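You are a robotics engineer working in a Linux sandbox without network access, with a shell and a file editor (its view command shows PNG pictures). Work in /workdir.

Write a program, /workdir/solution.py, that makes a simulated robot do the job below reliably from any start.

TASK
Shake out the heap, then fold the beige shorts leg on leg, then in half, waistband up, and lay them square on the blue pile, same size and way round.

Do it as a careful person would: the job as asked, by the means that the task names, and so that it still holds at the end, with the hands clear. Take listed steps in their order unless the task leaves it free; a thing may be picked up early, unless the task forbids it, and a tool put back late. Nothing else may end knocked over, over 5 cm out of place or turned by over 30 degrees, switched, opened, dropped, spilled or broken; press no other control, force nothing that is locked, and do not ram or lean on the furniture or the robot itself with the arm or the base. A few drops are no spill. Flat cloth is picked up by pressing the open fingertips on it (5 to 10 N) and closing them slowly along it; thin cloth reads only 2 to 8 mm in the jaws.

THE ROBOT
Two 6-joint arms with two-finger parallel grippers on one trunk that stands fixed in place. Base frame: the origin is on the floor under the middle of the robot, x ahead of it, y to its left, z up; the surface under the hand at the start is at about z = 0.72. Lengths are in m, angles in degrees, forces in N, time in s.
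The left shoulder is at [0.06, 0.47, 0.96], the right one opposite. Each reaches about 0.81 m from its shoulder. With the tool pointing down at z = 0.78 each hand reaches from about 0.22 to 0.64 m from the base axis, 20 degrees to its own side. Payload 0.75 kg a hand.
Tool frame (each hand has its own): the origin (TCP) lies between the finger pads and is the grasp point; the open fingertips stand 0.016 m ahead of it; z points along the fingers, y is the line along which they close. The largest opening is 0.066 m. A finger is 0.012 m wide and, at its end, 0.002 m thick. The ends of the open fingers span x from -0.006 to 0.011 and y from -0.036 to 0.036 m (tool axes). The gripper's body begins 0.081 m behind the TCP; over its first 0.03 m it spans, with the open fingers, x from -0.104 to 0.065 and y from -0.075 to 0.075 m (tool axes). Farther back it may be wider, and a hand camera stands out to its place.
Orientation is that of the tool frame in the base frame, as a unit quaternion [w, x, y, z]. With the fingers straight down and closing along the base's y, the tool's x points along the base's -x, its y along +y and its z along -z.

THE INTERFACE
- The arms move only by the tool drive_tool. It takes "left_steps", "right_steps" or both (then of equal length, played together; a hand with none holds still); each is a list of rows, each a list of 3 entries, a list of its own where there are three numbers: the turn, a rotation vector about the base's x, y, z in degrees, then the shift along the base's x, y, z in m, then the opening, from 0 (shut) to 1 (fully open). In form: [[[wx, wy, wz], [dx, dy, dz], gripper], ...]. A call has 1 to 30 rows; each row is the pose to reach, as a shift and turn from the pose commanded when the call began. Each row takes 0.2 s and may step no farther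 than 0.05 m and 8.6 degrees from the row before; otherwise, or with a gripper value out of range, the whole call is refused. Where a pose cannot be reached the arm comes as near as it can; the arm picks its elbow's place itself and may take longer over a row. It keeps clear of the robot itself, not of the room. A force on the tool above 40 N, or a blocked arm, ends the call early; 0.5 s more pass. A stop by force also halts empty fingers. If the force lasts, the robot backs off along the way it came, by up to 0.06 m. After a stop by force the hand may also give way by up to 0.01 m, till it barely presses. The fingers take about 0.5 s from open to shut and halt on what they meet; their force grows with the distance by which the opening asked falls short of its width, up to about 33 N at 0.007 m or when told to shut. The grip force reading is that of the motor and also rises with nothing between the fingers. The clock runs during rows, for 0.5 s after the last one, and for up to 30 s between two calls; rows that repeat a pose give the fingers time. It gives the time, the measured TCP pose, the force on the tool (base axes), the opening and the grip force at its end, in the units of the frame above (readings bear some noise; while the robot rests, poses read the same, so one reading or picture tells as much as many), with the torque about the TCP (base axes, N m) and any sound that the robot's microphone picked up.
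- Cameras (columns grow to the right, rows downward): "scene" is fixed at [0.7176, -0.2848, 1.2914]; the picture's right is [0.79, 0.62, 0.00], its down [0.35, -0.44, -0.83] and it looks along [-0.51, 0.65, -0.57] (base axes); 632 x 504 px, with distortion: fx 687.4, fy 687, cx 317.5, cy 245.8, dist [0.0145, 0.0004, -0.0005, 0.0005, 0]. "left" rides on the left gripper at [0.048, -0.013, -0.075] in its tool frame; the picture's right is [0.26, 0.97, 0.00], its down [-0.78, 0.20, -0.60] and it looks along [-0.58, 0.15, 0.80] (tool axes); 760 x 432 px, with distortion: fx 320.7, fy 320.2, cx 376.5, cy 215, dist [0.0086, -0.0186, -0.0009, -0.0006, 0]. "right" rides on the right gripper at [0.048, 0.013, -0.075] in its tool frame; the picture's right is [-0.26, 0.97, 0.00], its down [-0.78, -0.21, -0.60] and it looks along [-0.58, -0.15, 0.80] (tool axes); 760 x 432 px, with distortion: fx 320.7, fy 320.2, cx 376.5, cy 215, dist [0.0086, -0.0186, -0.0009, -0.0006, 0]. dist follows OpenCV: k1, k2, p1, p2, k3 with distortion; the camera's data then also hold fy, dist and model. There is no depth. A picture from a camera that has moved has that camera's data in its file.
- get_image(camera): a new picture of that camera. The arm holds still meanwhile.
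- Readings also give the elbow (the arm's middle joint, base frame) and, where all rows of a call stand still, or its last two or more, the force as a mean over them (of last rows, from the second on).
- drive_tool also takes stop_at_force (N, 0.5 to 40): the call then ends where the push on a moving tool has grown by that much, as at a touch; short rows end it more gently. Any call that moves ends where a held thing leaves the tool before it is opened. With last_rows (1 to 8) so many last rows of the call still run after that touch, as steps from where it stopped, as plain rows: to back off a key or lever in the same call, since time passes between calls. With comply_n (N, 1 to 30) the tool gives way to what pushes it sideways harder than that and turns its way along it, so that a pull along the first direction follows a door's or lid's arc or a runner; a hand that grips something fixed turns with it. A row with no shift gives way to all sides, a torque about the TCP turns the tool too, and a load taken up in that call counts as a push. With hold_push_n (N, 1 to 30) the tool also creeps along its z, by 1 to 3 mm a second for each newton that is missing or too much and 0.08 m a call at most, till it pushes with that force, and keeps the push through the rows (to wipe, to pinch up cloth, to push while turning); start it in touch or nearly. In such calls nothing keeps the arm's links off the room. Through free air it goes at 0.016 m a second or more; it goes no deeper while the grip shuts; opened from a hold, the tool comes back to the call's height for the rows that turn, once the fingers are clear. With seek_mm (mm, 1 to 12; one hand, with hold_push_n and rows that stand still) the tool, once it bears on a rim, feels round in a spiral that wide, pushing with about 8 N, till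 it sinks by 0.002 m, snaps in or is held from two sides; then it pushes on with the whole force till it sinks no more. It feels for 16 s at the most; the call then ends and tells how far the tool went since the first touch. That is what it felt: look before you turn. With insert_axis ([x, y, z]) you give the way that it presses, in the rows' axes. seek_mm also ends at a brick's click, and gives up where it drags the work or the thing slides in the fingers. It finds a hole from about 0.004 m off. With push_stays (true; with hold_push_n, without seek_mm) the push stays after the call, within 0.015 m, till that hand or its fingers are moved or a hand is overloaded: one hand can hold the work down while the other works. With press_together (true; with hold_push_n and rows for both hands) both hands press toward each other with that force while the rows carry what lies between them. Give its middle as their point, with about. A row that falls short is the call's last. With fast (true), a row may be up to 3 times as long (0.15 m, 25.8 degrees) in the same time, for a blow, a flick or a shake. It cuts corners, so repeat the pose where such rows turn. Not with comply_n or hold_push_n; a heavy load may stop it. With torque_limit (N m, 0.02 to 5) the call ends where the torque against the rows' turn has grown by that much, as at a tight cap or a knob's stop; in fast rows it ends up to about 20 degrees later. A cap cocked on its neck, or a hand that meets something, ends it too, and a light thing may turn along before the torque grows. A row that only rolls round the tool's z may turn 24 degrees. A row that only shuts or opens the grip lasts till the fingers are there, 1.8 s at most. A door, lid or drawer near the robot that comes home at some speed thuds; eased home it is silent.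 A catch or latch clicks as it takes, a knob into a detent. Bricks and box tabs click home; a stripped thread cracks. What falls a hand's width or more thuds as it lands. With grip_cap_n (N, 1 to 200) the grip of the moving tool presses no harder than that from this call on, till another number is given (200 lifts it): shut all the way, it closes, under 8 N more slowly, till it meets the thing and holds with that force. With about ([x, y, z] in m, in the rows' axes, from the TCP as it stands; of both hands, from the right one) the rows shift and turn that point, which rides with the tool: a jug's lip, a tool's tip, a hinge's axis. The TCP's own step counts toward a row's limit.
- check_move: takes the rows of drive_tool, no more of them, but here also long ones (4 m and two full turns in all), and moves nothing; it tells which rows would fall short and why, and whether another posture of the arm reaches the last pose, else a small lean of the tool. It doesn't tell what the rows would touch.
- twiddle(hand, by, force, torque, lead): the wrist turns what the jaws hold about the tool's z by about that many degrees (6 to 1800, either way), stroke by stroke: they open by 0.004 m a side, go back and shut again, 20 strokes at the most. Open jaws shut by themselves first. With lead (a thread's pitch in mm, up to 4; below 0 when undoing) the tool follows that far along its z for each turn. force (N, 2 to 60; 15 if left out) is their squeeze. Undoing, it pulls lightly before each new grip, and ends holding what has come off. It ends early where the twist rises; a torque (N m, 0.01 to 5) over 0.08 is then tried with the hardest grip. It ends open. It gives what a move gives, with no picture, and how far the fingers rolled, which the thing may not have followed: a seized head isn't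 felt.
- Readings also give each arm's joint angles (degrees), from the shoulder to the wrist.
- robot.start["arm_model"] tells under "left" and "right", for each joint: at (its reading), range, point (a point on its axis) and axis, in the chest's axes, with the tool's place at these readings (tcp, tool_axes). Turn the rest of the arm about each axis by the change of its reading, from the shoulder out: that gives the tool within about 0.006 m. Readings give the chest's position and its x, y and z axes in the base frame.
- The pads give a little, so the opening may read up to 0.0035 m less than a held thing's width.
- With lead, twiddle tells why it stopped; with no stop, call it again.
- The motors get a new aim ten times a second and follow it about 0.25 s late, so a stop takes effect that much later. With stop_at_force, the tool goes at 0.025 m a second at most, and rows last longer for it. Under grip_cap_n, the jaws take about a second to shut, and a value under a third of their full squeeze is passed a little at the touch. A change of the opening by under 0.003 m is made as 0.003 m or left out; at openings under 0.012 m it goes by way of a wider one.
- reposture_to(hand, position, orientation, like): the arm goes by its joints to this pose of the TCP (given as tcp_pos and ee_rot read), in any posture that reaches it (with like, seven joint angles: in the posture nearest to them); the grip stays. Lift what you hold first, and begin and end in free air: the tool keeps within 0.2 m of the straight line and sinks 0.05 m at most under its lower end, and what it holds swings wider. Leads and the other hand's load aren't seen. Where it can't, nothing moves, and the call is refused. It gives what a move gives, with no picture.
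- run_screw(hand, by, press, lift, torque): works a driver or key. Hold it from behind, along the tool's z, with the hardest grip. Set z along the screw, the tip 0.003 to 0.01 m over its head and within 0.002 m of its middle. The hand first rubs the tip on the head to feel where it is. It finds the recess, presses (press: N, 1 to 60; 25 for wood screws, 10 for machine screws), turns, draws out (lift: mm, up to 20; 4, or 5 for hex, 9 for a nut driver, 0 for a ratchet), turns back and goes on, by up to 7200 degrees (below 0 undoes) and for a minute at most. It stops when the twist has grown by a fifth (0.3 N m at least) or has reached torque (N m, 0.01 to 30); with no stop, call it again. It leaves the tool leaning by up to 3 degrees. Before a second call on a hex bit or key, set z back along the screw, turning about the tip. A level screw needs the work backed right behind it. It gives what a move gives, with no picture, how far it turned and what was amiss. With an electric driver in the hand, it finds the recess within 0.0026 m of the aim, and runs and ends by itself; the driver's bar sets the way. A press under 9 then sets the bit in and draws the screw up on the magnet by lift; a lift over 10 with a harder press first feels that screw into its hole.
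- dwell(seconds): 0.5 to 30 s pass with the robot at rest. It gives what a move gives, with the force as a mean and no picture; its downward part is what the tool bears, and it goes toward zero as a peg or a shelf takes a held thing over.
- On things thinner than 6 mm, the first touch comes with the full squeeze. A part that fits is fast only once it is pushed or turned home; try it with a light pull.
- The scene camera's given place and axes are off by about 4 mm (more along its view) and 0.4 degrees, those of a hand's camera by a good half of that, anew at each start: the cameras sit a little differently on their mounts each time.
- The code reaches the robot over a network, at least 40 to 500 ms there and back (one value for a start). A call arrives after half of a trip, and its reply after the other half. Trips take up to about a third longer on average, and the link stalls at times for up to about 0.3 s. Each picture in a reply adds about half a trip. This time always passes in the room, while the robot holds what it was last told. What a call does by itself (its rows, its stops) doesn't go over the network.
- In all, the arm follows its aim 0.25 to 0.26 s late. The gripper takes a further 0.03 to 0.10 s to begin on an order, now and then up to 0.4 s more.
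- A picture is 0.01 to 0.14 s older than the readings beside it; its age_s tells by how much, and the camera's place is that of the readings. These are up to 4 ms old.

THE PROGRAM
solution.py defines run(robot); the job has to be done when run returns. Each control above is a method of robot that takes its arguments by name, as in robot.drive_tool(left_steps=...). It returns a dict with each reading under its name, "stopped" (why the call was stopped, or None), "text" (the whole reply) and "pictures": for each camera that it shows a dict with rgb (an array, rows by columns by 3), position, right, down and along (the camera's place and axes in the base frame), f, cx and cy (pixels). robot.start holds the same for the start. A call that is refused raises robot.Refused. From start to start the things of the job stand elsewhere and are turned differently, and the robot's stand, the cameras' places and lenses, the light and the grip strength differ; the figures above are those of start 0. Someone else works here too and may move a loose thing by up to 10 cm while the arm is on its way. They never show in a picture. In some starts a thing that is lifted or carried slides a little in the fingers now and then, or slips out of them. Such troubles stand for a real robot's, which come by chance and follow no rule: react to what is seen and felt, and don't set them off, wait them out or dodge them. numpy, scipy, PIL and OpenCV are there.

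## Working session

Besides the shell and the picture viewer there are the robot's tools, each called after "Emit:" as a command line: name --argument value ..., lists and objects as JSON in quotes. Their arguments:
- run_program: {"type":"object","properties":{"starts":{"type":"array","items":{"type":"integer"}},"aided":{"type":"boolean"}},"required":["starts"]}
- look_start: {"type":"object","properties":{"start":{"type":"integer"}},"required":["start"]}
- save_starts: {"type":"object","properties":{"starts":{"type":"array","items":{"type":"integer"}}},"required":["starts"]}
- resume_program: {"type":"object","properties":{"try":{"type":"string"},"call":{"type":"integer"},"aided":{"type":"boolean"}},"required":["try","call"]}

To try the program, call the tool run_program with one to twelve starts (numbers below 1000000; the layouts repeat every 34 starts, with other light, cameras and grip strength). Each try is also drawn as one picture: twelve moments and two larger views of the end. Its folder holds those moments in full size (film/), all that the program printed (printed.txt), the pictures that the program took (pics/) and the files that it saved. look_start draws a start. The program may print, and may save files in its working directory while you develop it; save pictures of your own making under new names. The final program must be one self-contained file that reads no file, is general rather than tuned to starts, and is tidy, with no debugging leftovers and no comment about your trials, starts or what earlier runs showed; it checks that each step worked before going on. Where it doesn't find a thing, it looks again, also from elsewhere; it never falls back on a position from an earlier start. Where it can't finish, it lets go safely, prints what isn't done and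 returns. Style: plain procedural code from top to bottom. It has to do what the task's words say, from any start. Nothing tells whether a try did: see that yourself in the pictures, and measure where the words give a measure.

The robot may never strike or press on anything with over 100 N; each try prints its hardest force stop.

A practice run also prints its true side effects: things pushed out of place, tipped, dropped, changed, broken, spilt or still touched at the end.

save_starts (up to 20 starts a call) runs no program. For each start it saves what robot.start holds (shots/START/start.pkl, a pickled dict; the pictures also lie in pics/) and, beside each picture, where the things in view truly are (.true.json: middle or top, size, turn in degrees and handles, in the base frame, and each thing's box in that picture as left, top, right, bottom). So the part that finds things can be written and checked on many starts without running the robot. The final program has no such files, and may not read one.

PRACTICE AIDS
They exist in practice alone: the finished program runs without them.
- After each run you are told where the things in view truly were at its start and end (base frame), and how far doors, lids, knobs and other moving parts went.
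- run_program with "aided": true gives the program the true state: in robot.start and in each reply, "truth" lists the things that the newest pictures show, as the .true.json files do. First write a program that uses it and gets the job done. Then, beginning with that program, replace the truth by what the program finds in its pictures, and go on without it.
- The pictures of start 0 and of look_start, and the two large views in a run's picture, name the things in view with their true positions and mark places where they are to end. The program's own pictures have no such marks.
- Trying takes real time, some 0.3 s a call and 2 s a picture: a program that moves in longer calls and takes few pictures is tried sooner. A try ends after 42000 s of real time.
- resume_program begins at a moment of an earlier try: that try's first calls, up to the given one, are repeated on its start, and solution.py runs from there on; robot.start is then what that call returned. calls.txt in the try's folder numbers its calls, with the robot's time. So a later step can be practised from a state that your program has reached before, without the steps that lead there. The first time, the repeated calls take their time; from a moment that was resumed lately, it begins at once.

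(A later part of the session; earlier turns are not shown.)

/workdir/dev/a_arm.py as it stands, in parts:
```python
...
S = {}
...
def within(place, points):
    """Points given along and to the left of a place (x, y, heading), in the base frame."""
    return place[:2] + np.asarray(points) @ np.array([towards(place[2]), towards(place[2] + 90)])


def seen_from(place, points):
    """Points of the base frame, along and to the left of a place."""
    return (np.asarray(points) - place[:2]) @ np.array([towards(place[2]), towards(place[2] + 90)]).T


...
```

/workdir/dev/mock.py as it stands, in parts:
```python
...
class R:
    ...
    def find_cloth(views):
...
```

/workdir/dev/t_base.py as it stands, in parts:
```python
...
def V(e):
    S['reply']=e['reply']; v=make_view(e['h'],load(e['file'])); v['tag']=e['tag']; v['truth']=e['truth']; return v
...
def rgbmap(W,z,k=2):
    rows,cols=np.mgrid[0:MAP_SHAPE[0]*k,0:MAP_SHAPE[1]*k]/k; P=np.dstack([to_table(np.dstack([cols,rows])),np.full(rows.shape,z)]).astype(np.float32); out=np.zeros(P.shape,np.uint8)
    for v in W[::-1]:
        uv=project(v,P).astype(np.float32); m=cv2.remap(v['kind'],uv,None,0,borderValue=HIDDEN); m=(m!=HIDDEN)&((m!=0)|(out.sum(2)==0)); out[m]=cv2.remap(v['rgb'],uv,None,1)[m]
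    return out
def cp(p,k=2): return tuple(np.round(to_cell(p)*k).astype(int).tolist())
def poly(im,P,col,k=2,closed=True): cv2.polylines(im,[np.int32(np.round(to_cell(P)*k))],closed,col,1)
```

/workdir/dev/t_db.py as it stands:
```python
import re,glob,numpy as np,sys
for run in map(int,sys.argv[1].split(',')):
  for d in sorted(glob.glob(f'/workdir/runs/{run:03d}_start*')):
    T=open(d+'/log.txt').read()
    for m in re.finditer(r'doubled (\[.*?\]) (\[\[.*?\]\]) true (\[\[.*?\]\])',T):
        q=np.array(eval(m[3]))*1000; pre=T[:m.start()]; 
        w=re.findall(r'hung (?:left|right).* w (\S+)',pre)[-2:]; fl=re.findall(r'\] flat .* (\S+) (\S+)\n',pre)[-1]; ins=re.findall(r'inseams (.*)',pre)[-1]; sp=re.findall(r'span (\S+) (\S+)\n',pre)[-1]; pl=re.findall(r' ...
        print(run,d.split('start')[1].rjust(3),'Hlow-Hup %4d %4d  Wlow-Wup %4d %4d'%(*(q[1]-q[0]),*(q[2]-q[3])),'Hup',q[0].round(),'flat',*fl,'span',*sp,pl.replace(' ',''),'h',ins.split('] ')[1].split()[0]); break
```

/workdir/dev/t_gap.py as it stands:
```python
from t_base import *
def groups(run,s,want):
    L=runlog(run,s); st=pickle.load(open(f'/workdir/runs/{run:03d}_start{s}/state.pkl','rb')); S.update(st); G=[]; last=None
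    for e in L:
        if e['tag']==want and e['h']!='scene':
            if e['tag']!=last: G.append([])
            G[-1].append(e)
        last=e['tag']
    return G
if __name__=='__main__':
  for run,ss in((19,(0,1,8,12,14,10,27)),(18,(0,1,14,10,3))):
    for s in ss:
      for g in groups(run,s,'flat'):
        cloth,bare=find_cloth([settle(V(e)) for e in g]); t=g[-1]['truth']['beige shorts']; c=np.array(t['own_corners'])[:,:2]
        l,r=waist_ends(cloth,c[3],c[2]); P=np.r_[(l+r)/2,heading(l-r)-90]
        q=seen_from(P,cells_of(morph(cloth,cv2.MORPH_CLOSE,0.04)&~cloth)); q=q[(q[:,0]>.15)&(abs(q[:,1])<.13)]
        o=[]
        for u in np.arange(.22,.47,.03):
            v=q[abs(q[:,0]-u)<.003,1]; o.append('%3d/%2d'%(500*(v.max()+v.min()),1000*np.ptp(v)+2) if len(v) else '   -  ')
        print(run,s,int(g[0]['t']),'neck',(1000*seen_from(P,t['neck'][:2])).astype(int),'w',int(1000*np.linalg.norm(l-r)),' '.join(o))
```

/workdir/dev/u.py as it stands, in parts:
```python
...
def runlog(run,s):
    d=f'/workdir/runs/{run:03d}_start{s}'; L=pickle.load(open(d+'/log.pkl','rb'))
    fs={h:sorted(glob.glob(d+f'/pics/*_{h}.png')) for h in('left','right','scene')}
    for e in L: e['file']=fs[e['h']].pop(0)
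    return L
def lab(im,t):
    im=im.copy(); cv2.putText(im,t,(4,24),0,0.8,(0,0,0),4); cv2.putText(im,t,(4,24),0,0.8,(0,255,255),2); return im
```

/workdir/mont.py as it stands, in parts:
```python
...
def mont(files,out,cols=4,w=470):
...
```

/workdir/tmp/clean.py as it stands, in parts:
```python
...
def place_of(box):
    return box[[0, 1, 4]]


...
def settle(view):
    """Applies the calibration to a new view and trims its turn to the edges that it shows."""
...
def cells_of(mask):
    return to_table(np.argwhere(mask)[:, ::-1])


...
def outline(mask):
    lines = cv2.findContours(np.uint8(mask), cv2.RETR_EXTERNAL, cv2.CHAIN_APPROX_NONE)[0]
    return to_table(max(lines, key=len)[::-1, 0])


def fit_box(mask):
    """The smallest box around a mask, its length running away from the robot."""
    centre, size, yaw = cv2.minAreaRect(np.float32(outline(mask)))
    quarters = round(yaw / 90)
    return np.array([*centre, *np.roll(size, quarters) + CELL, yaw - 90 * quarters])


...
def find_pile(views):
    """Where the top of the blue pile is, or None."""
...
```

Emit:
run_program --starts '[444,446,447,452,454,448,449,445,459,464,451,461]' --aided true

```text
start 444: the program ran to its end; ended at 299 s after 157 calls; force stops 0; side effects: none; picture: runs/047_start444/film.png
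truly, at the start (base frame, m): beige shorts middle [0.461, -0.06, 0.753], its own corners (two of the hem, then the upper outer ends) [[0.507, -0.071, 0.721], [0.498, 0.059, 0.721], [0.393, 0.058, 0.726], [0.368, -0.091, 0.722]], the middle of its top edge [0.441, 0.015, 0.721], 18% lying open; work basket middle [0.628, -0.384, 0.765], turned -24.0 degrees; folded blue shorts middle [0.447, 0.386, 0.752], turned -108.0 degrees; pile board middle [0.453, 0.39, 0.724], turned -109.0 degrees; folded blue shorts middle [0.454, 0.391, 0.736], turned -111.0 degrees
truly, at the end (base frame, m): beige shorts middle [0.425, 0.06, 0.732], its own corners (two of the hem, then the upper outer ends) [[0.401, -0.081, 0.722], [0.477, -0.11, 0.722], [0.57, 0.0, 0.726], [0.577, 0.009, 0.759]], the middle of its top edge [0.603, 0.173, 0.727], 31% lying open; folded blue shorts middle [0.447, 0.386, 0.752], turned -108.0 degrees; folded blue shorts middle [0.454, 0.391, 0.736], turned -111.0 degrees; pile board middle [0.453, 0.39, 0.724], turned -109.0 degrees; work basket middle [0.622, -0.383, 0.765], turned -25.0 degrees
Not done: the folded shorts lie 35.4 cm off the pile.

start 446: the program ran to its end; ended at 337 s after 164 calls; force stops 0; side effects: none; picture: runs/047_start446/film.png
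truly, at the start (base frame, m): beige shorts middle [0.449, 0.031, 0.753], its own corners (two of the hem, then the upper outer ends) [[0.403, 0.041, 0.721], [0.412, -0.089, 0.721], [0.517, -0.087, 0.726], [0.542, 0.061, 0.722]], the middle of its top edge [0.469, -0.045, 0.721], 18% lying open; work basket middle [0.633, -0.367, 0.765], turned 5.0 degrees; folded blue shorts middle [0.394, 0.459, 0.752], turned -86.0 degrees; pile board middle [0.398, 0.464, 0.724], turned -87.0 degrees; folded blue shorts middle [0.4, 0.465, 0.736], turned -89.0 degrees
truly, at the end (base frame, m): beige shorts middle [0.383, 0.478, 0.772], its own corners (two of the hem, then the upper outer ends) [[0.411, 0.301, 0.758], [0.456, 0.313, 0.769], [0.55, 0.441, 0.769], [0.536, 0.464, 0.786]], the middle of its top edge [0.528, 0.612, 0.763], 31% lying open; folded blue shorts middle [0.394, 0.459, 0.752], turned -86.0 degrees; folded blue shorts middle [0.399, 0.466, 0.736], turned -89.0 degrees; pile board middle [0.398, 0.464, 0.724], turned -87.0 degrees; work basket middle [0.626, -0.365, 0.765], turned 5.0 degrees

start 447: the program ran to its end; ended at 287 s after 158 calls; force stops 0; side effects: none; picture: runs/047_start447/film.png
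truly, at the start (base frame, m): beige shorts middle [0.449, -0.019, 0.753], its own corners (two of the hem, then the upper outer ends) [[0.403, -0.009, 0.721], [0.412, -0.139, 0.721], [0.517, -0.137, 0.726], [0.542, 0.011, 0.722]], the middle of its top edge [0.469, -0.095, 0.721], 18% lying open
truly, at the end (base frame, m): beige shorts middle [0.45, 0.402, 0.772], its own corners (two of the hem, then the upper outer ends) [[0.424, 0.233, 0.762], [0.456, 0.209, 0.769], [0.564, 0.297, 0.772], [0.539, 0.328, 0.793]], the middle of its top edge [0.619, 0.468, 0.763], 31% lying open; folded blue shorts middle [0.441, 0.372, 0.752], turned -110.0 degrees; folded blue shorts middle [0.449, 0.375, 0.736], turned -112.0 degrees; pile board middle [0.447, 0.375, 0.724], turned -111.0 degrees; work basket middle [0.612, -0.397, 0.765], turned -3.0 degrees

start 452: the program ran to its end; ended at 245 s after 139 calls; force stops 0; side effects: none; picture: runs/047_start452/film.png
truly, at the start (base frame, m): beige shorts middle [0.461, 0.039, 0.753], its own corners (two of the hem, then the upper outer ends) [[0.507, 0.029, 0.721], [0.498, 0.159, 0.721], [0.393, 0.157, 0.726], [0.368, 0.009, 0.722]], the middle of its top edge [0.441, 0.115, 0.721], 18% lying open; folded blue shorts middle [0.421, 0.46, 0.752], turned -89.0 degrees; folded blue shorts middle [0.427, 0.466, 0.736], turned -92.0 degrees; pile board middle [0.425, 0.465, 0.724], turned -90.0 degrees; work basket middle [0.59, -0.285, 0.765], turned -9.0 degrees
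truly, at the end (base frame, m): beige shorts middle [0.403, 0.482, 0.772], its own corners (two of the hem, then the upper outer ends) [[0.462, 0.357, 0.762], [0.497, 0.326, 0.758], [0.554, 0.455, 0.779], [0.538, 0.449, 0.795]], the middle of its top edge [0.561, 0.605, 0.762], 31% lying open; folded blue shorts middle [0.421, 0.461, 0.752], turned -89.0 degrees; pile board middle [0.425, 0.466, 0.724], turned -90.0 degrees; work basket middle [0.591, -0.289, 0.765], turned -10.0 degrees

start 454: the program ran to its end; ended at 260 s after 150 calls; force stops 0; side effects: none; picture: runs/047_start454/film.png
truly, at the start (base frame, m): beige shorts middle [0.449, 0.031, 0.753], its own corners (two of the hem, then the upper outer ends) [[0.403, 0.041, 0.721], [0.412, -0.089, 0.721], [0.517, -0.087, 0.726], [0.542, 0.061, 0.722]], the middle of its top edge [0.469, -0.045, 0.721], 18% lying open; folded blue shorts middle [0.403, 0.416, 0.752], turned -100.0 degrees; pile board middle [0.408, 0.421, 0.724], turned -101.0 degrees; folded blue shorts middle [0.41, 0.422, 0.736], turned -103.0 degrees
truly, at the end (base frame, m): beige shorts middle [0.405, 0.439, 0.77], its own corners (two of the hem, then the upper outer ends) [[0.406, 0.268, 0.761], [0.422, 0.253, 0.778], [0.563, 0.379, 0.76], [0.545, 0.395, 0.788]], the middle of its top edge [0.586, 0.533, 0.757], 32% lying open; folded blue shorts middle [0.403, 0.417, 0.752], turned -100.0 degrees; pile board middle [0.408, 0.421, 0.724], turned -101.0 degrees

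start 448: the program ran to its end; ended at 437 s after 212 calls; force stops 0; side effects: none; picture: runs/047_start448/film.png
truly, at the start (base frame, m): beige shorts middle [0.411, 0.19, 0.753], its own corners (two of the hem, then the upper outer ends) [[0.457, 0.179, 0.721], [0.448, 0.309, 0.721], [0.343, 0.308, 0.726], [0.318, 0.159, 0.722]], the middle of its top edge [0.391, 0.265, 0.721], 18% lying open; folded blue shorts middle [0.4, 0.631, 0.752], turned -74.0 degrees; work basket middle [0.573, -0.131, 0.765], turned -9.0 degrees; folded blue shorts middle [0.404, 0.638, 0.736], turned -76.0 degrees; pile board middle [0.403, 0.637, 0.724], turned -75.0 degrees
truly, at the end (base frame, m): beige shorts middle [0.402, 0.653, 0.771], its own corners (two of the hem, then the upper outer ends) [[0.426, 0.428, 0.722], [0.565, 0.577, 0.737], [0.531, 0.707, 0.761], [0.522, 0.673, 0.796]], the middle of its top edge [0.435, 0.834, 0.779], 35% lying open; folded blue shorts middle [0.399, 0.633, 0.752], turned -73.0 degrees; folded blue shorts middle [0.403, 0.64, 0.736], turned -76.0 degrees; pile board middle [0.402, 0.638, 0.724], turned -75.0 degrees
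Not done: the basket was not seen back in its place.

start 449: the program ran to its end; ended at 335 s after 197 calls; force stops 0; side effects: none; picture: runs/047_start449/film.png
truly, at the start (base frame, m): beige shorts middle [0.449, 0.181, 0.753], its own corners (two of the hem, then the upper outer ends) [[0.403, 0.191, 0.721], [0.412, 0.061, 0.721], [0.517, 0.063, 0.726], [0.542, 0.211, 0.722]], the middle of its top edge [0.469, 0.105, 0.721], 18% lying open; folded blue shorts middle [0.384, 0.602, 0.752], turned -78.0 degrees; folded blue shorts middle [0.388, 0.609, 0.736], turned -80.0 degrees; pile board middle [0.387, 0.608, 0.724], turned -79.0 degrees
truly, at the end (base frame, m): beige shorts middle [0.375, 0.624, 0.77], its own corners (two of the hem, then the upper outer ends) [[0.425, 0.435, 0.757], [0.472, 0.475, 0.772], [0.541, 0.607, 0.767], [0.518, 0.635, 0.78]], the middle of its top edge [0.496, 0.786, 0.764], 33% lying open; folded blue shorts middle [0.384, 0.602, 0.752], turned -78.0 degrees; folded blue shorts middle [0.388, 0.609, 0.736], turned -80.0 degrees; pile board middle [0.387, 0.608, 0.724], turned -79.0 degrees

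start 445: the program ran to its end; ended at 355 s after 176 calls; force stops 0; side effects: none; picture: runs/047_start445/film.png
truly, at the start (base frame, m): beige shorts middle [0.449, -0.019, 0.753], its own corners (two of the hem, then the upper outer ends) [[0.403, -0.009, 0.721], [0.412, -0.138, 0.721], [0.517, -0.137, 0.726], [0.542, 0.011, 0.722]], the middle of its top edge [0.469, -0.095, 0.721], 18% lying open; folded blue shorts middle [0.457, 0.425, 0.752], turned -75.0 degrees
truly, at the end (base frame, m): beige shorts middle [0.441, 0.437, 0.772], its own corners (two of the hem, then the upper outer ends) [[0.501, 0.266, 0.758], [0.557, 0.312, 0.774], [0.61, 0.428, 0.77], [0.592, 0.443, 0.79]], the middle of its top edge [0.563, 0.601, 0.766], 31% lying open; folded blue shorts middle [0.457, 0.426, 0.752], turned -75.0 degrees; folded blue shorts middle [0.461, 0.433, 0.736], turned -77.0 degrees; pile board middle [0.46, 0.432, 0.724], turned -76.0 degrees

start 459: the program ran to its end; ended at 238 s after 138 calls; force stops 0; side effects: none; picture: runs/047_start459/film.png
truly, at the start (base frame, m): beige shorts middle [0.461, -0.06, 0.753], its own corners (two of the hem, then the upper outer ends) [[0.507, -0.071, 0.721], [0.498, 0.059, 0.721], [0.393, 0.058, 0.726], [0.368, -0.091, 0.722]], the middle of its top edge [0.441, 0.015, 0.721], 18% lying open
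truly, at the end (base frame, m): beige shorts middle [0.377, 0.416, 0.771], its own corners (two of the hem, then the upper outer ends) [[0.368, 0.237, 0.77], [0.419, 0.246, 0.772], [0.536, 0.346, 0.774], [0.519, 0.365, 0.792]], the middle of its top edge [0.555, 0.511, 0.766], 32% lying open; folded blue shorts middle [0.386, 0.39, 0.752], turned -101.0 degrees; folded blue shorts middle [0.393, 0.395, 0.736], turned -103.0 degrees; pile board middle [0.391, 0.394, 0.724], turned -102.0 degrees

start 464: the program ran to its end; ended at 238 s after 142 calls; force stops 0; side effects: none; picture: runs/047_start464/film.png
truly, at the start (base frame, m): beige shorts middle [0.461, -0.061, 0.753], its own corners (two of the hem, then the upper outer ends) [[0.507, -0.071, 0.721], [0.498, 0.059, 0.721], [0.393, 0.057, 0.726], [0.368, -0.091, 0.722]], the middle of its top edge [0.441, 0.015, 0.721], 18% lying open
truly, at the end (base frame, m): beige shorts middle [0.421, 0.422, 0.77], its own corners (two of the hem, then the upper outer ends) [[0.498, 0.261, 0.769], [0.528, 0.292, 0.762], [0.587, 0.417, 0.773], [0.569, 0.434, 0.787]], the middle of its top edge [0.544, 0.577, 0.765], 31% lying open; folded blue shorts middle [0.437, 0.405, 0.752], turned -76.0 degrees; folded blue shorts middle [0.441, 0.412, 0.736], turned -79.0 degrees; pile board middle [0.44, 0.411, 0.724], turned -78.0 degrees; work basket middle [0.585, -0.392, 0.765], turned -8.0 degrees

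start 451: the program ran to its end; ended at 256 s after 147 calls; force stops 0; side effects: none; picture: runs/047_start451/film.png
truly, at the start (base frame, m): beige shorts middle [0.449, -0.019, 0.753], its own corners (two of the hem, then the upper outer ends) [[0.403, -0.009, 0.721], [0.412, -0.139, 0.721], [0.517, -0.137, 0.726], [0.542, 0.011, 0.722]], the middle of its top edge [0.469, -0.095, 0.721], 18% lying open; work basket middle [0.59, -0.376, 0.765], turned 15.0 degrees; folded blue shorts middle [0.46, 0.416, 0.752], turned -79.0 degrees
truly, at the end (base frame, m): beige shorts middle [0.445, 0.435, 0.77], its own corners (two of the hem, then the upper outer ends) [[0.484, 0.249, 0.738], [0.553, 0.291, 0.77], [0.605, 0.433, 0.762], [0.595, 0.429, 0.789]], the middle of its top edge [0.568, 0.6, 0.773], 33% lying open; folded blue shorts middle [0.459, 0.417, 0.752], turned -79.0 degrees; pile board middle [0.463, 0.422, 0.724], turned -80.0 degrees; work basket middle [0.588, -0.369, 0.765], turned 16.0 degrees

start 461: the program ran to its end; ended at 257 s after 145 calls; force stops 0; side effects: none; picture: runs/047_start461/film.png
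truly, at the start (base frame, m): beige shorts middle [0.449, 0.131, 0.753], its own corners (two of the hem, then the upper outer ends) [[0.403, 0.141, 0.721], [0.412, 0.012, 0.721], [0.517, 0.013, 0.726], [0.542, 0.161, 0.722]], the middle of its top edge [0.469, 0.055, 0.721], 18% lying open; folded blue shorts middle [0.441, 0.588, 0.752], turned -103.0 degrees; pile board middle [0.446, 0.592, 0.724], turned -104.0 degrees; folded blue shorts middle [0.448, 0.592, 0.736], turned -106.0 degrees; work basket middle [0.641, -0.252, 0.765], turned 10.0 degrees
truly, at the end (base frame, m): beige shorts middle [0.43, 0.612, 0.771], its own corners (two of the hem, then the upper outer ends) [[0.415, 0.438, 0.763], [0.47, 0.451, 0.773], [0.569, 0.524, 0.78], [0.562, 0.531, 0.794]], the middle of its top edge [0.616, 0.689, 0.773], 32% lying open; folded blue shorts middle [0.441, 0.588, 0.752], turned -103.0 degrees; pile board middle [0.446, 0.592, 0.724], turned -104.0 degrees
```

```bash
cd /workdir/dev; python3 t_fin.py 47 | cut -c1-150; python3 t_db.py 47 | cut -c1-130; cd ../runs; for s in 444 448; do echo == $s; grep -E "\] (PASS|RESULT|REGRIP|stacked|flat|misfit|folded|layers|VISION|no tool|STOPPED|basket|towed|bites)" 047_start$s/log.txt | cut -c1-170 | tail -16; done
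```

```text
47 444 yaw -18 n,r,f,l [-84,329,73,-309] turn  9 own [101,-330,11] tows 4 H [[101,-458],[182,-462]] W [[236,-329],[240,-318]] open 0.31
47 445 yaw  15 n,r,f,l [-36,-13,5,-9]    turn -3 own [3,-5,2]      tows 1 H [[1,-166],[67,-136]] W [[148,-38],[135,-19]] open 0.31
47 446 yaw   4 n,r,f,l [-5,-8,-2,0]      turn -6 own [-2,-4,1]     tows 2 H [[6,-159],[52,-150]] W [[154,-29],[142,-5]] open 0.31
47 447 yaw -20 n,r,f,l [-1,-10,-9,-1]    turn-10 own [1,7,-2]      tows 2 H [[32,-136],[70,-148]] W [[141,-28],[107,-8]] open 0.31
47 448 yaw  17 n,r,f,l [-28,5,11,25]     turn  7 own [8,4,1]       tows 4 H [[-34,-204],[142,-102]] W [[148,32],[129,2]] open 0.35
47 449 yaw  12 n,r,f,l [-4,-15,9,-1]     turn -5 own [2,-4,0]      tows 2 H [[5,-172],[60,-143]] W [[155,-28],[138,4]] open 0.33
47 451 yaw  11 n,r,f,l [6,-14,2,1]       turn -4 own [0,-4,0]      tows 1 H [[-8,-169],[67,-141]] W [[145,-12],[135,-14]] open 0.33
47 452 yaw   1 n,r,f,l [-2,-8,5,-8]      turn -5 own [-4,-6,1]     tows 1 H [[39,-105],[74,-136]] W [[133,-8],[117,-14]] open 0.31
47 454 yaw -10 n,r,f,l [-31,4,17,1]      turn -7 own [5,-3,0]      tows 1 H [[29,-146],[47,-158]] W [[164,-10],[144,3]] open 0.32
47 459 yaw -11 n,r,f,l [-2,-23,1,2]      turn -3 own [-1,-1,2]     tows 1 H [[12,-154],[60,-135]] W [[156,-15],[135,1]] open 0.32
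47 461 yaw -13 n,r,f,l [2,-31,7,-7]      turn -7 own [-9,-4,-3]    tows 1 H [[8,-152],[59,-127]] W [[139,-34],[131,-28]] open 0.32
47 464 yaw  14 n,r,f,l [-11,-13,3,-1]    turn -5 own [2,-7,0]      tows 1 H [[24,-154],[61,-132]] W [[148,-25],[135,-4]] open 0.31
n,r,f,l,turn,own x y t
mean [ -9.4 -11.8   4.2  -0.2  -4.6   0.2  -2.3   0. ]
per deg [-0.4  0.2  0.1  0.2  0.2  0.2 -0.1  0.1]
sd [13.   9.5  6.1  8.5  3.3  3.9  3.6  1.2] 11
47 444 Hlow-Hup    7   24  Wlow-Wup    6   -5 Hup [207. 238.] flat 0.389 0.972 span 0.43 0.404 [0.59,0.05,103.0] h 0.132
47 445 Hlow-Hup   13    6  Wlow-Wup   20    5 Hup [209. 267.] flat 0.374 0.956 span 0.416 0.4 [0.58,0.08,103.0] h 0.165
47 446 Hlow-Hup    7    1  Wlow-Wup   12    7 Hup [208. 259.] flat 0.38 0.898 span 0.415 0.389 [0.58,0.1,103.0] h 0.132
47 447 Hlow-Hup   -5    2  Wlow-Wup   -4   -1 Hup [233. 242.] flat 0.378 0.97 span 0.392 0.367 [0.59,0.04,106.0] h 0.132
47 448 Hlow-Hup    5   87  Wlow-Wup    2    4 Hup [214. 148.] flat 0.373 0.911 span 0.395 0.38 [0.56,0.1,100.0] h 0.132
47 449 Hlow-Hup   15  -36  Wlow-Wup    3   14 Hup [208. 299.] flat 0.385 0.975 span 0.408 0.389 [0.57,0.1,100.0] h 0.132
47 451 Hlow-Hup   17  -47  Wlow-Wup    7  -12 Hup [195. 304.] flat 0.378 0.961 span 0.408 0.39 [0.58,0.08,103.0] h 0.165
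47 452 Hlow-Hup  -14   42  Wlow-Wup   -9   -9 Hup [223. 240.] flat 0.377 0.99 span 0.407 0.397 [0.58,0.1,103.0] h 0.132
47 454 Hlow-Hup  -11   26  Wlow-Wup   -7   10 Hup [209. 240.] flat 0.379 0.976 span 0.408 0.387 [0.58,0.07,103.0] h 0.132
47 459 Hlow-Hup   17   -1  Wlow-Wup    1   13 Hup [194. 282.] flat 0.374 0.958 span 0.404 0.388 [0.57,0.06,106.0] h 0.132
47 461 Hlow-Hup   13  -14  Wlow-Wup    4    5 Hup [202. 275.] flat 0.386 0.971 span 0.421 0.393 [0.57,0.11,100.0] h 0.132
47 464 Hlow-Hup   16  -31  Wlow-Wup    7   13 Hup [197. 281.] flat 0.384 0.967 span 0.418 0.395 [0.58,0.07,103.0] h 0.165
== 444
[781|125.0] flat [0.276, 0.225] [0.303, -0.164] 0.389 0.972
[854|137.3] layers True [5.3]
[1142|172.7] misfit 0.018
[1142|172.7] bites [([0.556, 0.017], (-36, 28)), ([0.4, 0.019], (12, 44))]
[1236|187.0] STOPPED stopped in row 5 (left hand): the held thing left the tool; the commanded pose is now the measured one  [5, 6]
[1258|188.4] STOPPED stopped in row 1 (right hand): the held thing left the tool; the commanded pose is now the measured one  [5, 6]
[1317|192.1] layers True [6.0, 7.7]
[1523|207.0] folded [0.444, 0.038, -14.0] grip [-0.096, 0.091] [0.02199999988079071, 0.012000000104308128]
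[1523|207.0] REGRIP
[1554|215.4] stacked [0.0, -0.355, 4.939] 0.346 [0.447, 0.386, 0.752]
[1633|235.3] stacked [-0.002, -0.349, 7.939] 0.348 [0.447, 0.386, 0.752]
[1706|255.2] stacked [-0.002, -0.349, 7.939] 0.348 [0.447, 0.386, 0.752]
[1770|275.1] stacked [-0.006, -0.345, 10.939] 0.354 [0.447, 0.386, 0.752]
[1770|275.1] RESULT the folded shorts lie 35.4 cm off the pile
[1774|278.8] basket [0.821, -0.435, 2.438] [[0.819, -0.442, 0.765], 1.0]
[1787|295.6] basket [0.618, -0.379, -23.025] [[0.622, -0.383, 0.765], -25.0]
== 448
[2074|324.1] towed 0.001 aim [0.398, 0.699, -2.896] hand [0.401, 0.697, 0.795] seen [0.512, 0.578, -1.896] grip [-0.115, 0.116]
[2090|326.3] towed 0.002 aim [0.333, 0.683, 15.389] hand [0.334, 0.684, 0.8] seen [0.468, 0.607, 15.389] grip [-0.109, 0.11]
[2105|328.3] towed 0.003 aim [0.287, 0.697, 19.914] hand [0.286, 0.698, 0.802] seen [0.435, 0.627, 19.914] grip [-0.116, 0.117]
[2120|330.3] towed 0.005 aim [0.26, 0.723, 17.851] hand [0.26, 0.721, 0.802] seen [0.403, 0.635, 15.851] grip [-0.114, 0.121]
[2149|341.1] stacked [0.019, -0.0, 4.51] 0.03 [0.4, 0.632, 0.752]
[2233|358.4] towed 0.001 aim [0.273, 0.7, 18.784] hand [0.273, 0.698, 0.806] seen [0.424, 0.643, 27.784] grip [-0.107, 0.119]
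[2248|360.4] towed 0.015 aim [0.272, 0.707, 25.584] hand [0.269, 0.704, 0.806] seen [0.421, 0.648, 27.584] grip [-0.108, 0.119]
[2260|362.2] towed 0.018 aim [0.269, 0.714, 24.951] hand [0.27, 0.713, 0.805] seen [0.417, 0.65, 23.951] grip [-0.108, 0.117]
[2276|364.2] towed 0.016 aim [0.27, 0.72, 22.047] hand [0.27, 0.72, 0.805] seen [0.414, 0.652, 22.047] grip [-0.108, 0.118]
[2290|366.1] towed 0.016 aim [0.271, 0.726, 20.57] hand [0.27, 0.725, 0.805] seen [0.411, 0.649, 18.57] grip [-0.109, 0.117]
[2319|377.3] stacked [0.007, 0.006, 1.23] 0.011 [0.399, 0.633, 0.752]
[2319|377.3] RESULT None
[2322|381.8] basket [0.775, -0.208, 0.673] [[0.772, -0.188, 0.765], 2.0]
[2335|399.8] basket [0.561, -0.174, -12.066] [[0.564, -0.163, 0.765], -9.0]
[2346|416.1] basket [0.569, -0.174, -12.066] [[0.57, -0.163, 0.765], -9.0]
[2356|432.4] basket [0.567, -0.18, -12.066] [[0.569, -0.168, 0.765], -10.0]
```

```bash
cd /workdir/dev; cat > t_end.py <<'EOF'
"""t_end.py RUN starts cols w [tag]: end (or other) top views of logged runs"""
from t_base import *
from t_gap import groups
import glob
def crop(W,z,P,half=240,lines=()):
    im=rgbmap(W,z)
    for L,c in lines: poly(im,L,c)
    c=np.array(cp(P[:2]),float); M=cv2.getRotationMatrix2D(tuple(c),P[2],240/half); M[:,2]+=240-c
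    return np.ascontiguousarray(cv2.warpAffine(im,M,(480,480)).transpose(1,0,2)[::-1,::-1,::-1])
if __name__=='__main__':
  run=int(sys.argv[1]); ims=[]
  starts=sorted(int(d.split('start')[1]) for d in glob.glob(f'/workdir/runs/{run:03d}_start*')) if sys.argv[2]=='all' else map(int,sys.argv[2].split(','))
  for s in starts:
    for tg in (sys.argv[5] if len(sys.argv)>5 else 'end').split(','):
      G=groups(run,s,'pile')
      if not G or not groups(run,s,tg): continue
      pile=find_pile([settle(V(e)) for e in G[-1]]); S['pile']=fit_box(pile); P=place_of(S['pile']); W=[settle(V(e)) for e in groups(run,s,tg)[-1] if e['h']!='scene']
      if tg=='end': ims.append(lab(crop(W,.772,P,240,[(outline(pile),(255,0,0))]),str(s)))
      else: m=find_cloth(W)[0]; ims.append(lab(crop(W,.73,np.r_[cells_of(m).mean(0),{'folded':-20}.get(tg,10)],240 if tg=='folded' else 310),str(s)))
  mont(ims,'/workdir/tmp/a.png',int(sys.argv[3]),int(sys.argv[4]))
EOF
python3 t_end.py 47 all 4 420 | tail -3
```

```text
(no output)
```

View /workdir/tmp/a.png

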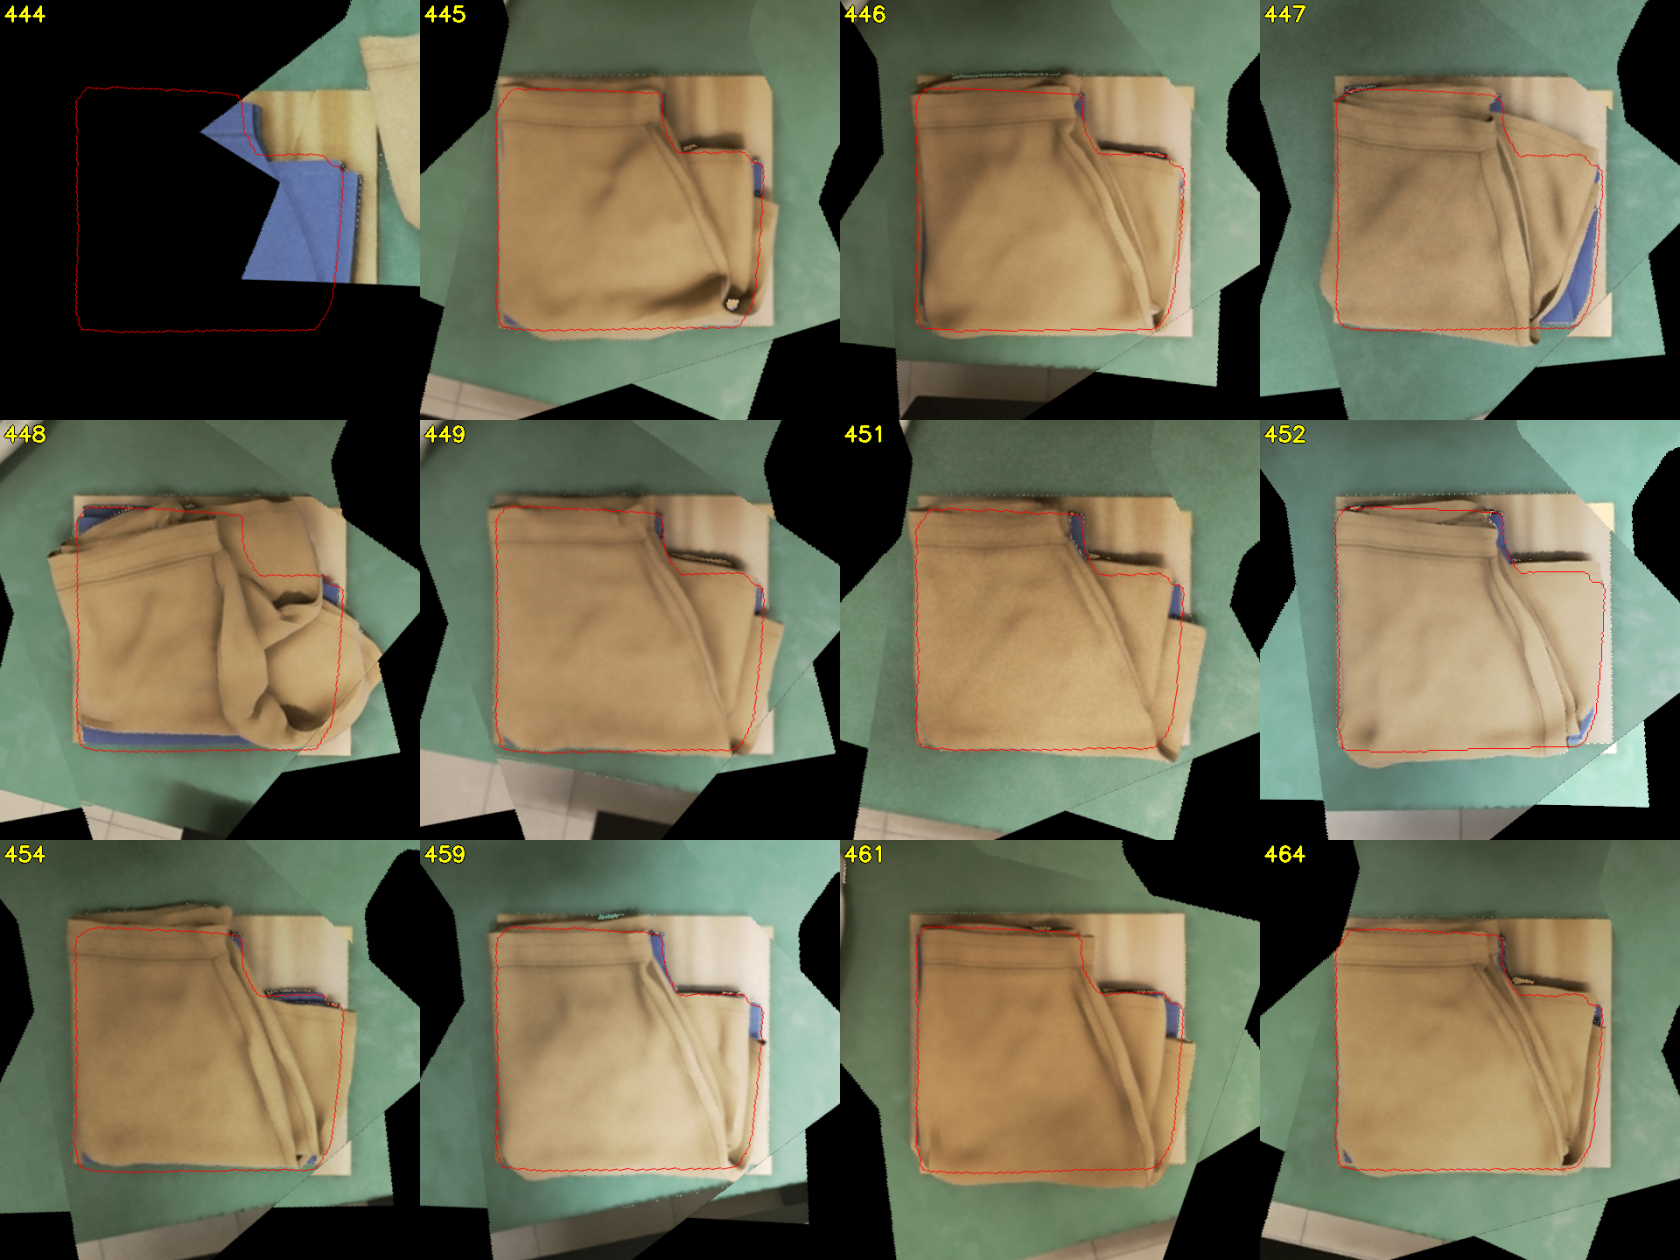

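```bash
cd /workdir/runs; sed -n '/REGRIP/,$p' 047_start444/log.txt | grep -v TRUTH | cut -c1-150 | head -12; echo; grep -E "\] (PASS|REGRIP|flat|misfit|folded|layers|VISION|no tool|STOPPED|bites|inseams|stacked|hung|laid|span)" 047_start448/log.txt | cut -c1-165 | head -30; cd ../dev; python3 t_end.py 47 444,448,447 3 420 flat,doubled,folded
```

```text
[1523|207.0] REGRIP
[1554|215.4] stacked [0.0, -0.355, 4.939] 0.346 [0.447, 0.386, 0.752]
[1560|220.7] low left [0.344, 0.181, 0.774] err [4, -4, 13] r [-0.2, -2.3, -0.1] Fz 3.9 w 66.0 g 0.0
[1586|223.1] press left [0.343, 0.182, 0.741] err [2, -3, -7] r [0.7, 0.5, -0.4] Fz 9.4 w 65.6 g 0.1
[1608|225.1] shut left [0.361, 0.181, 0.739] err [-3, 3, -3] r [-0.7, -0.2, -0.0] Fz 1.2 w 0.0 g 22.7
[1625|226.7] lift left [0.359, 0.184, 0.774] err [-5, 5, -11] r [-1.6, -0.7, 0.1] Fz -7.3 w 0.0 g 22.8
[1633|235.3] stacked [-0.002, -0.349, 7.939] 0.348 [0.447, 0.386, 0.752]
[1637|240.6] low left [0.331, 0.187, 0.762] err [0, 1, 1] r [0.0, -0.1, -0.4] Fz 3.4 w 66.0 g 0.1
[1665|243.1] press left [0.332, 0.185, 0.739] err [1, -1, -9] r [0.4, 0.7, 0.0] Fz 10.4 w 65.7 g 0.2
[1684|245.1] shut left [0.351, 0.183, 0.738] err [-4, 2, -2] r [-0.5, -0.2, 0.4] Fz 0.6 w 0.0 g 24.0
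[1698|246.8] lift left [0.35, 0.184, 0.774] err [-6, 4, -10] r [-1.1, -0.5, 0.4] Fz -8.0 w 0.0 g 23.9
[1706|255.2] stacked [-0.002, -0.349, 7.939] 0.348 [0.447, 0.386, 0.752]

[36|33.7] PASS 0
[630|110.7] flat [0.254, 0.186] [0.319, -0.178] 0.37 0.903
[831|142.0] flat [0.253, 0.252] [0.296, -0.118] 0.373 0.911
[902|157.0] layers True [7.2]
[942|161.0] inseams [0.607, 0.097] 0.132 [0.611, 0.098] [0.569, 0.093] 0.0 hem [-0.017, -0.009]
[1153|185.4] hung left [0.295, 0.215, 1.18] err [4, -4, -2] r [-0.5, -1.6, 0.2] Fz -12.0 w 4.2 g 14.2
[1153|185.4] hung right [0.358, -0.161, 1.179] err [-1, 11, -3] r [-2.1, -0.3, -0.1] Fz -16.5 w 5.3 g 13.5
[1158|185.4] span 0.395 0.38
[1208|191.0] laid left [0.485, 0.251, 0.757] err [-3, -2, -3] r [-0.3, -1.3, 0.2] Fz 3.4 w 4.2 g 13.9
[1208|191.0] laid right [0.55, -0.126, 0.753] err [-6, 11, -7] r [-2.6, -0.6, -0.6] Fz 4.5 w 5.3 g 13.5
[1235|201.9] misfit 0.03
[1235|201.9] bites [([0.528, 0.085], (-27, 8)), ([0.37, 0.104], (25, 44))]
[1598|243.1] layers True [6.5, 4.2]
[1661|249.2] STOPPED None row 1 (row 1: the arm can't take that pose from this posture; short by 0.02 m and 0.0 degrees) [1, 2, 3, 4]
[1691|252.3] STOPPED None row 8 (row 8: the arm can't take that pose from this posture; short by 0.008 m and 0.0 degrees) [4, 7, 10]
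[1691|252.3] hung left [0.592, 0.223, 1.108] err [0, 0, 0] r [0.0, 0.0, 0.0] Fz -10.2 w 6.5 g 15.9
[1691|252.3] hung right [0.49, 0.11, 1.072] err [0, 0, 0] r [0.0, 0.0, 0.0] Fz -6.1 w 4.2 g 14.2
[1694|252.3] span 0.144 0.146
[1705|254.2] STOPPED None row 1 (row 1: the arm can't take that pose from this posture; short by 0.044 m and 7.0 degrees) [3, 5, 7, 10, 11, 13, 15]
[1811|265.2] folded [0.472, 0.269, -55.0] grip [-0.098, 0.061] [0.026000000536441803, 0.04500000178813934]
[1811|265.2] REGRIP
[1836|275.1] stacked [0.06, -0.354, -78.341] 0.607 [0.4, 0.631, 0.752]
[1906|297.4] stacked [0.06, -0.354, -78.341] 0.607 [0.4, 0.632, 0.752]
[2009|315.2] STOPPED None row 6 (row 6: the arm is stretched; short by 0.052 m and 7.0 degrees) [6]
[2149|341.1] stacked [0.019, -0.0, 4.51] 0.03 [0.4, 0.632, 0.752]
[2319|377.3] stacked [0.007, 0.006, 1.23] 0.011 [0.399, 0.633, 0.752]
```

View /workdir/tmp/a.png

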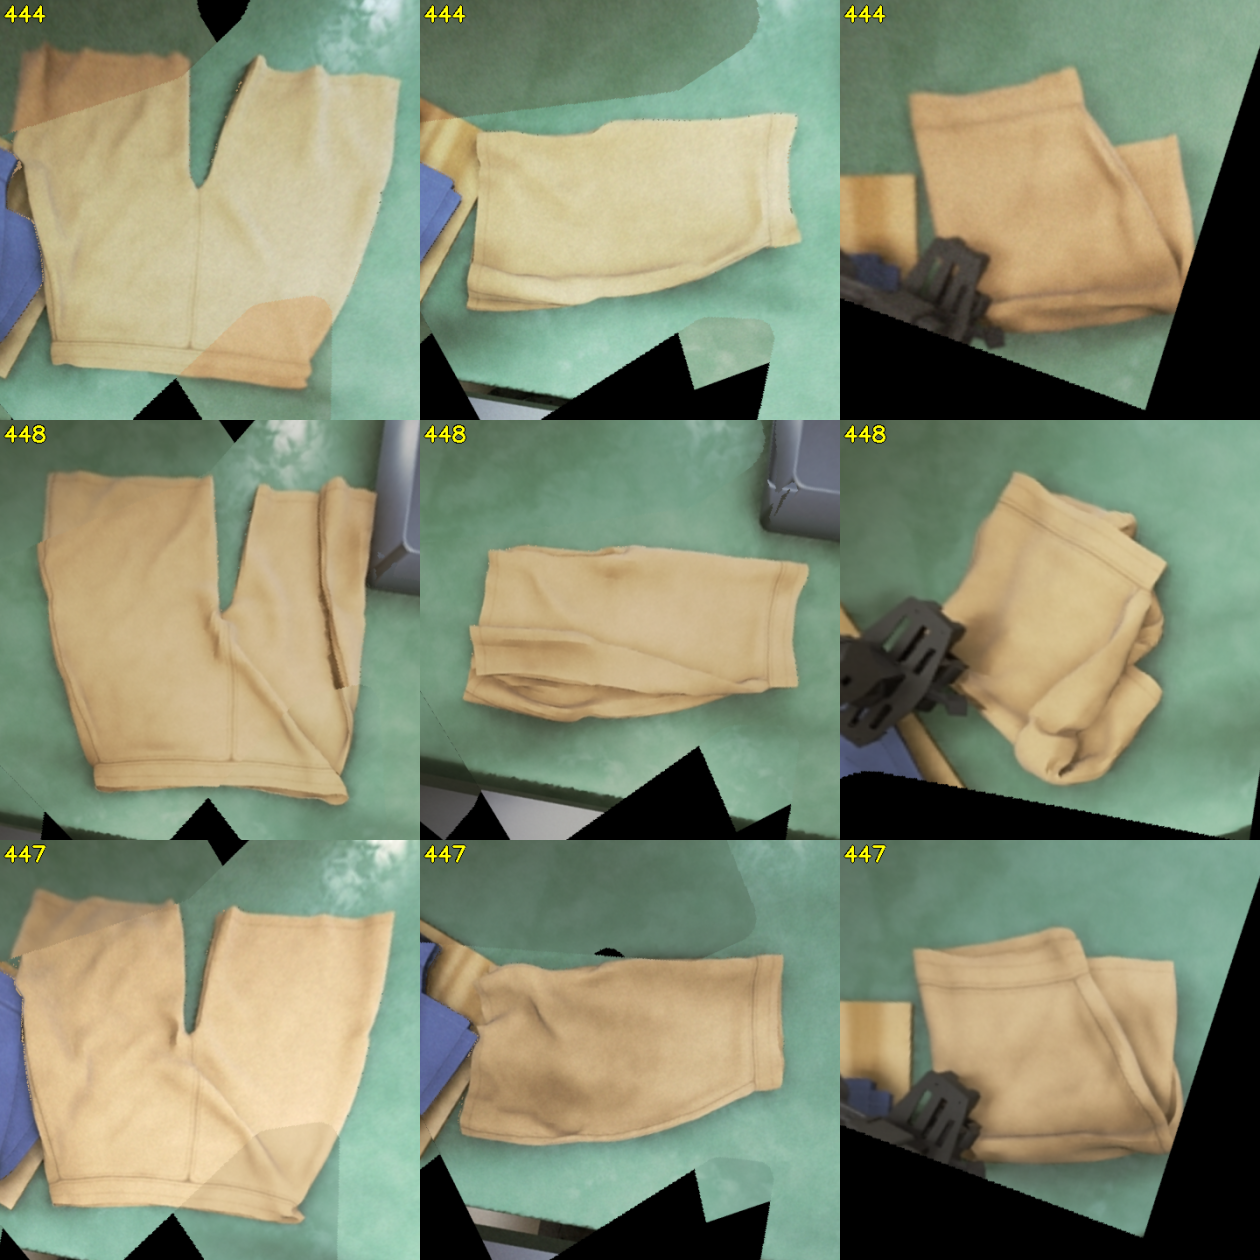

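```bash
cd /workdir/dev; cat > t_q.py <<'EOF'
from t_end import *
ims=[]
run,s=47,444
G=groups(run,s,'pile'); pile=find_pile([settle(V(e)) for e in G[-1]]); S['pile']=fit_box(pile); S['shape']=seen_from(place_of(S['pile']),outline(pile))
g=groups(run,s,'end')[0]; W=[settle(V(e)) for e in g]; p=place_of(S['pile'])+[0,-.355,4.9]
t=g[-1]['truth']['beige shorts']
ims.append(crop(W,.732,np.r_[p[:2],0],280,[(within(p,S['shape']),(255,0,0)),(np.array(t['corners'])[:,:2],(0,255,255)),(np.array([[.344-.033,.181],[.344+.033,.181]]),(255,0,255))]))
for r,s in((47,448),(47,451),(47,449),(47,446)):
    L=runlog(r,s); ims+= [lab(cv2.resize(cv2.imread(e['file'])[:,64:568],(480,480)),str(s)+e['tag']) for e in L if e['tag'] in(('s_hung0','s_lift1') if s==448 else ('s_hung0',))][:2]
mont(ims,'/workdir/tmp/a.png',3,480)
EOF
python3 t_q.py; cd ../runs; grep -E "\] (survey|basket)" 047_start448/log.txt | cut -c1-150 | head -2; sed -n '/bites/,/layers/p' 047_start448/log.txt | grep -E "lift|STOPPED" | grep -v TRUTH | cut -c1-110;  grep -A1 "\] flat" 047_start448/log.txt | tail -1 | cut -c1-150
```

```text
[23|14.9] survey 0.146 [0.565, -0.144, 0.292, 0.244, -9.066] [0.4, 0.627, 0.272, 0.307, 15.341] [0.3, -0.7, 0.4, -2.5, -0.7, -1.3] [-2.3, -0.9, 0.2, 5
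[36|33.7] basket [0.775, -0.208, 1.673] [[0.772, -0.188, 0.765], 2.0]
[1373|222.2] lift left [0.511, 0.087, 0.764] err [-9, 1, -25] r [-0.4, 2.3, 0.4] Fz -8.9 w 3.8 g 13.2
[1373|222.2] lift right [0.36, 0.095, 0.767] err [1, 0, -24] r [0.5, 0.3, -0.4] Fz -11.6 w 3.8 g 13.6
[1592|243.1] lift left [0.51, 0.085, 0.765] err [-6, -4, -24] r [0.0, 1.1, 0.6] Fz -9.7 w 6.5 g 15.7
[1592|243.1] lift right [0.37, 0.093, 0.768] err [7, -2, -23] r [0.4, 0.3, -0.2] Fz -9.7 w 4.2 g 13.7
[831|142.0]   TRUTH flat [[0.708, 0.405, 0.724], [0.754, -0.002, 0.74], [0.301, -0.117, 0.727], [0.26, 0.239, 0.745]] neck [0.294, 0.051, 0.73] top 0.
```

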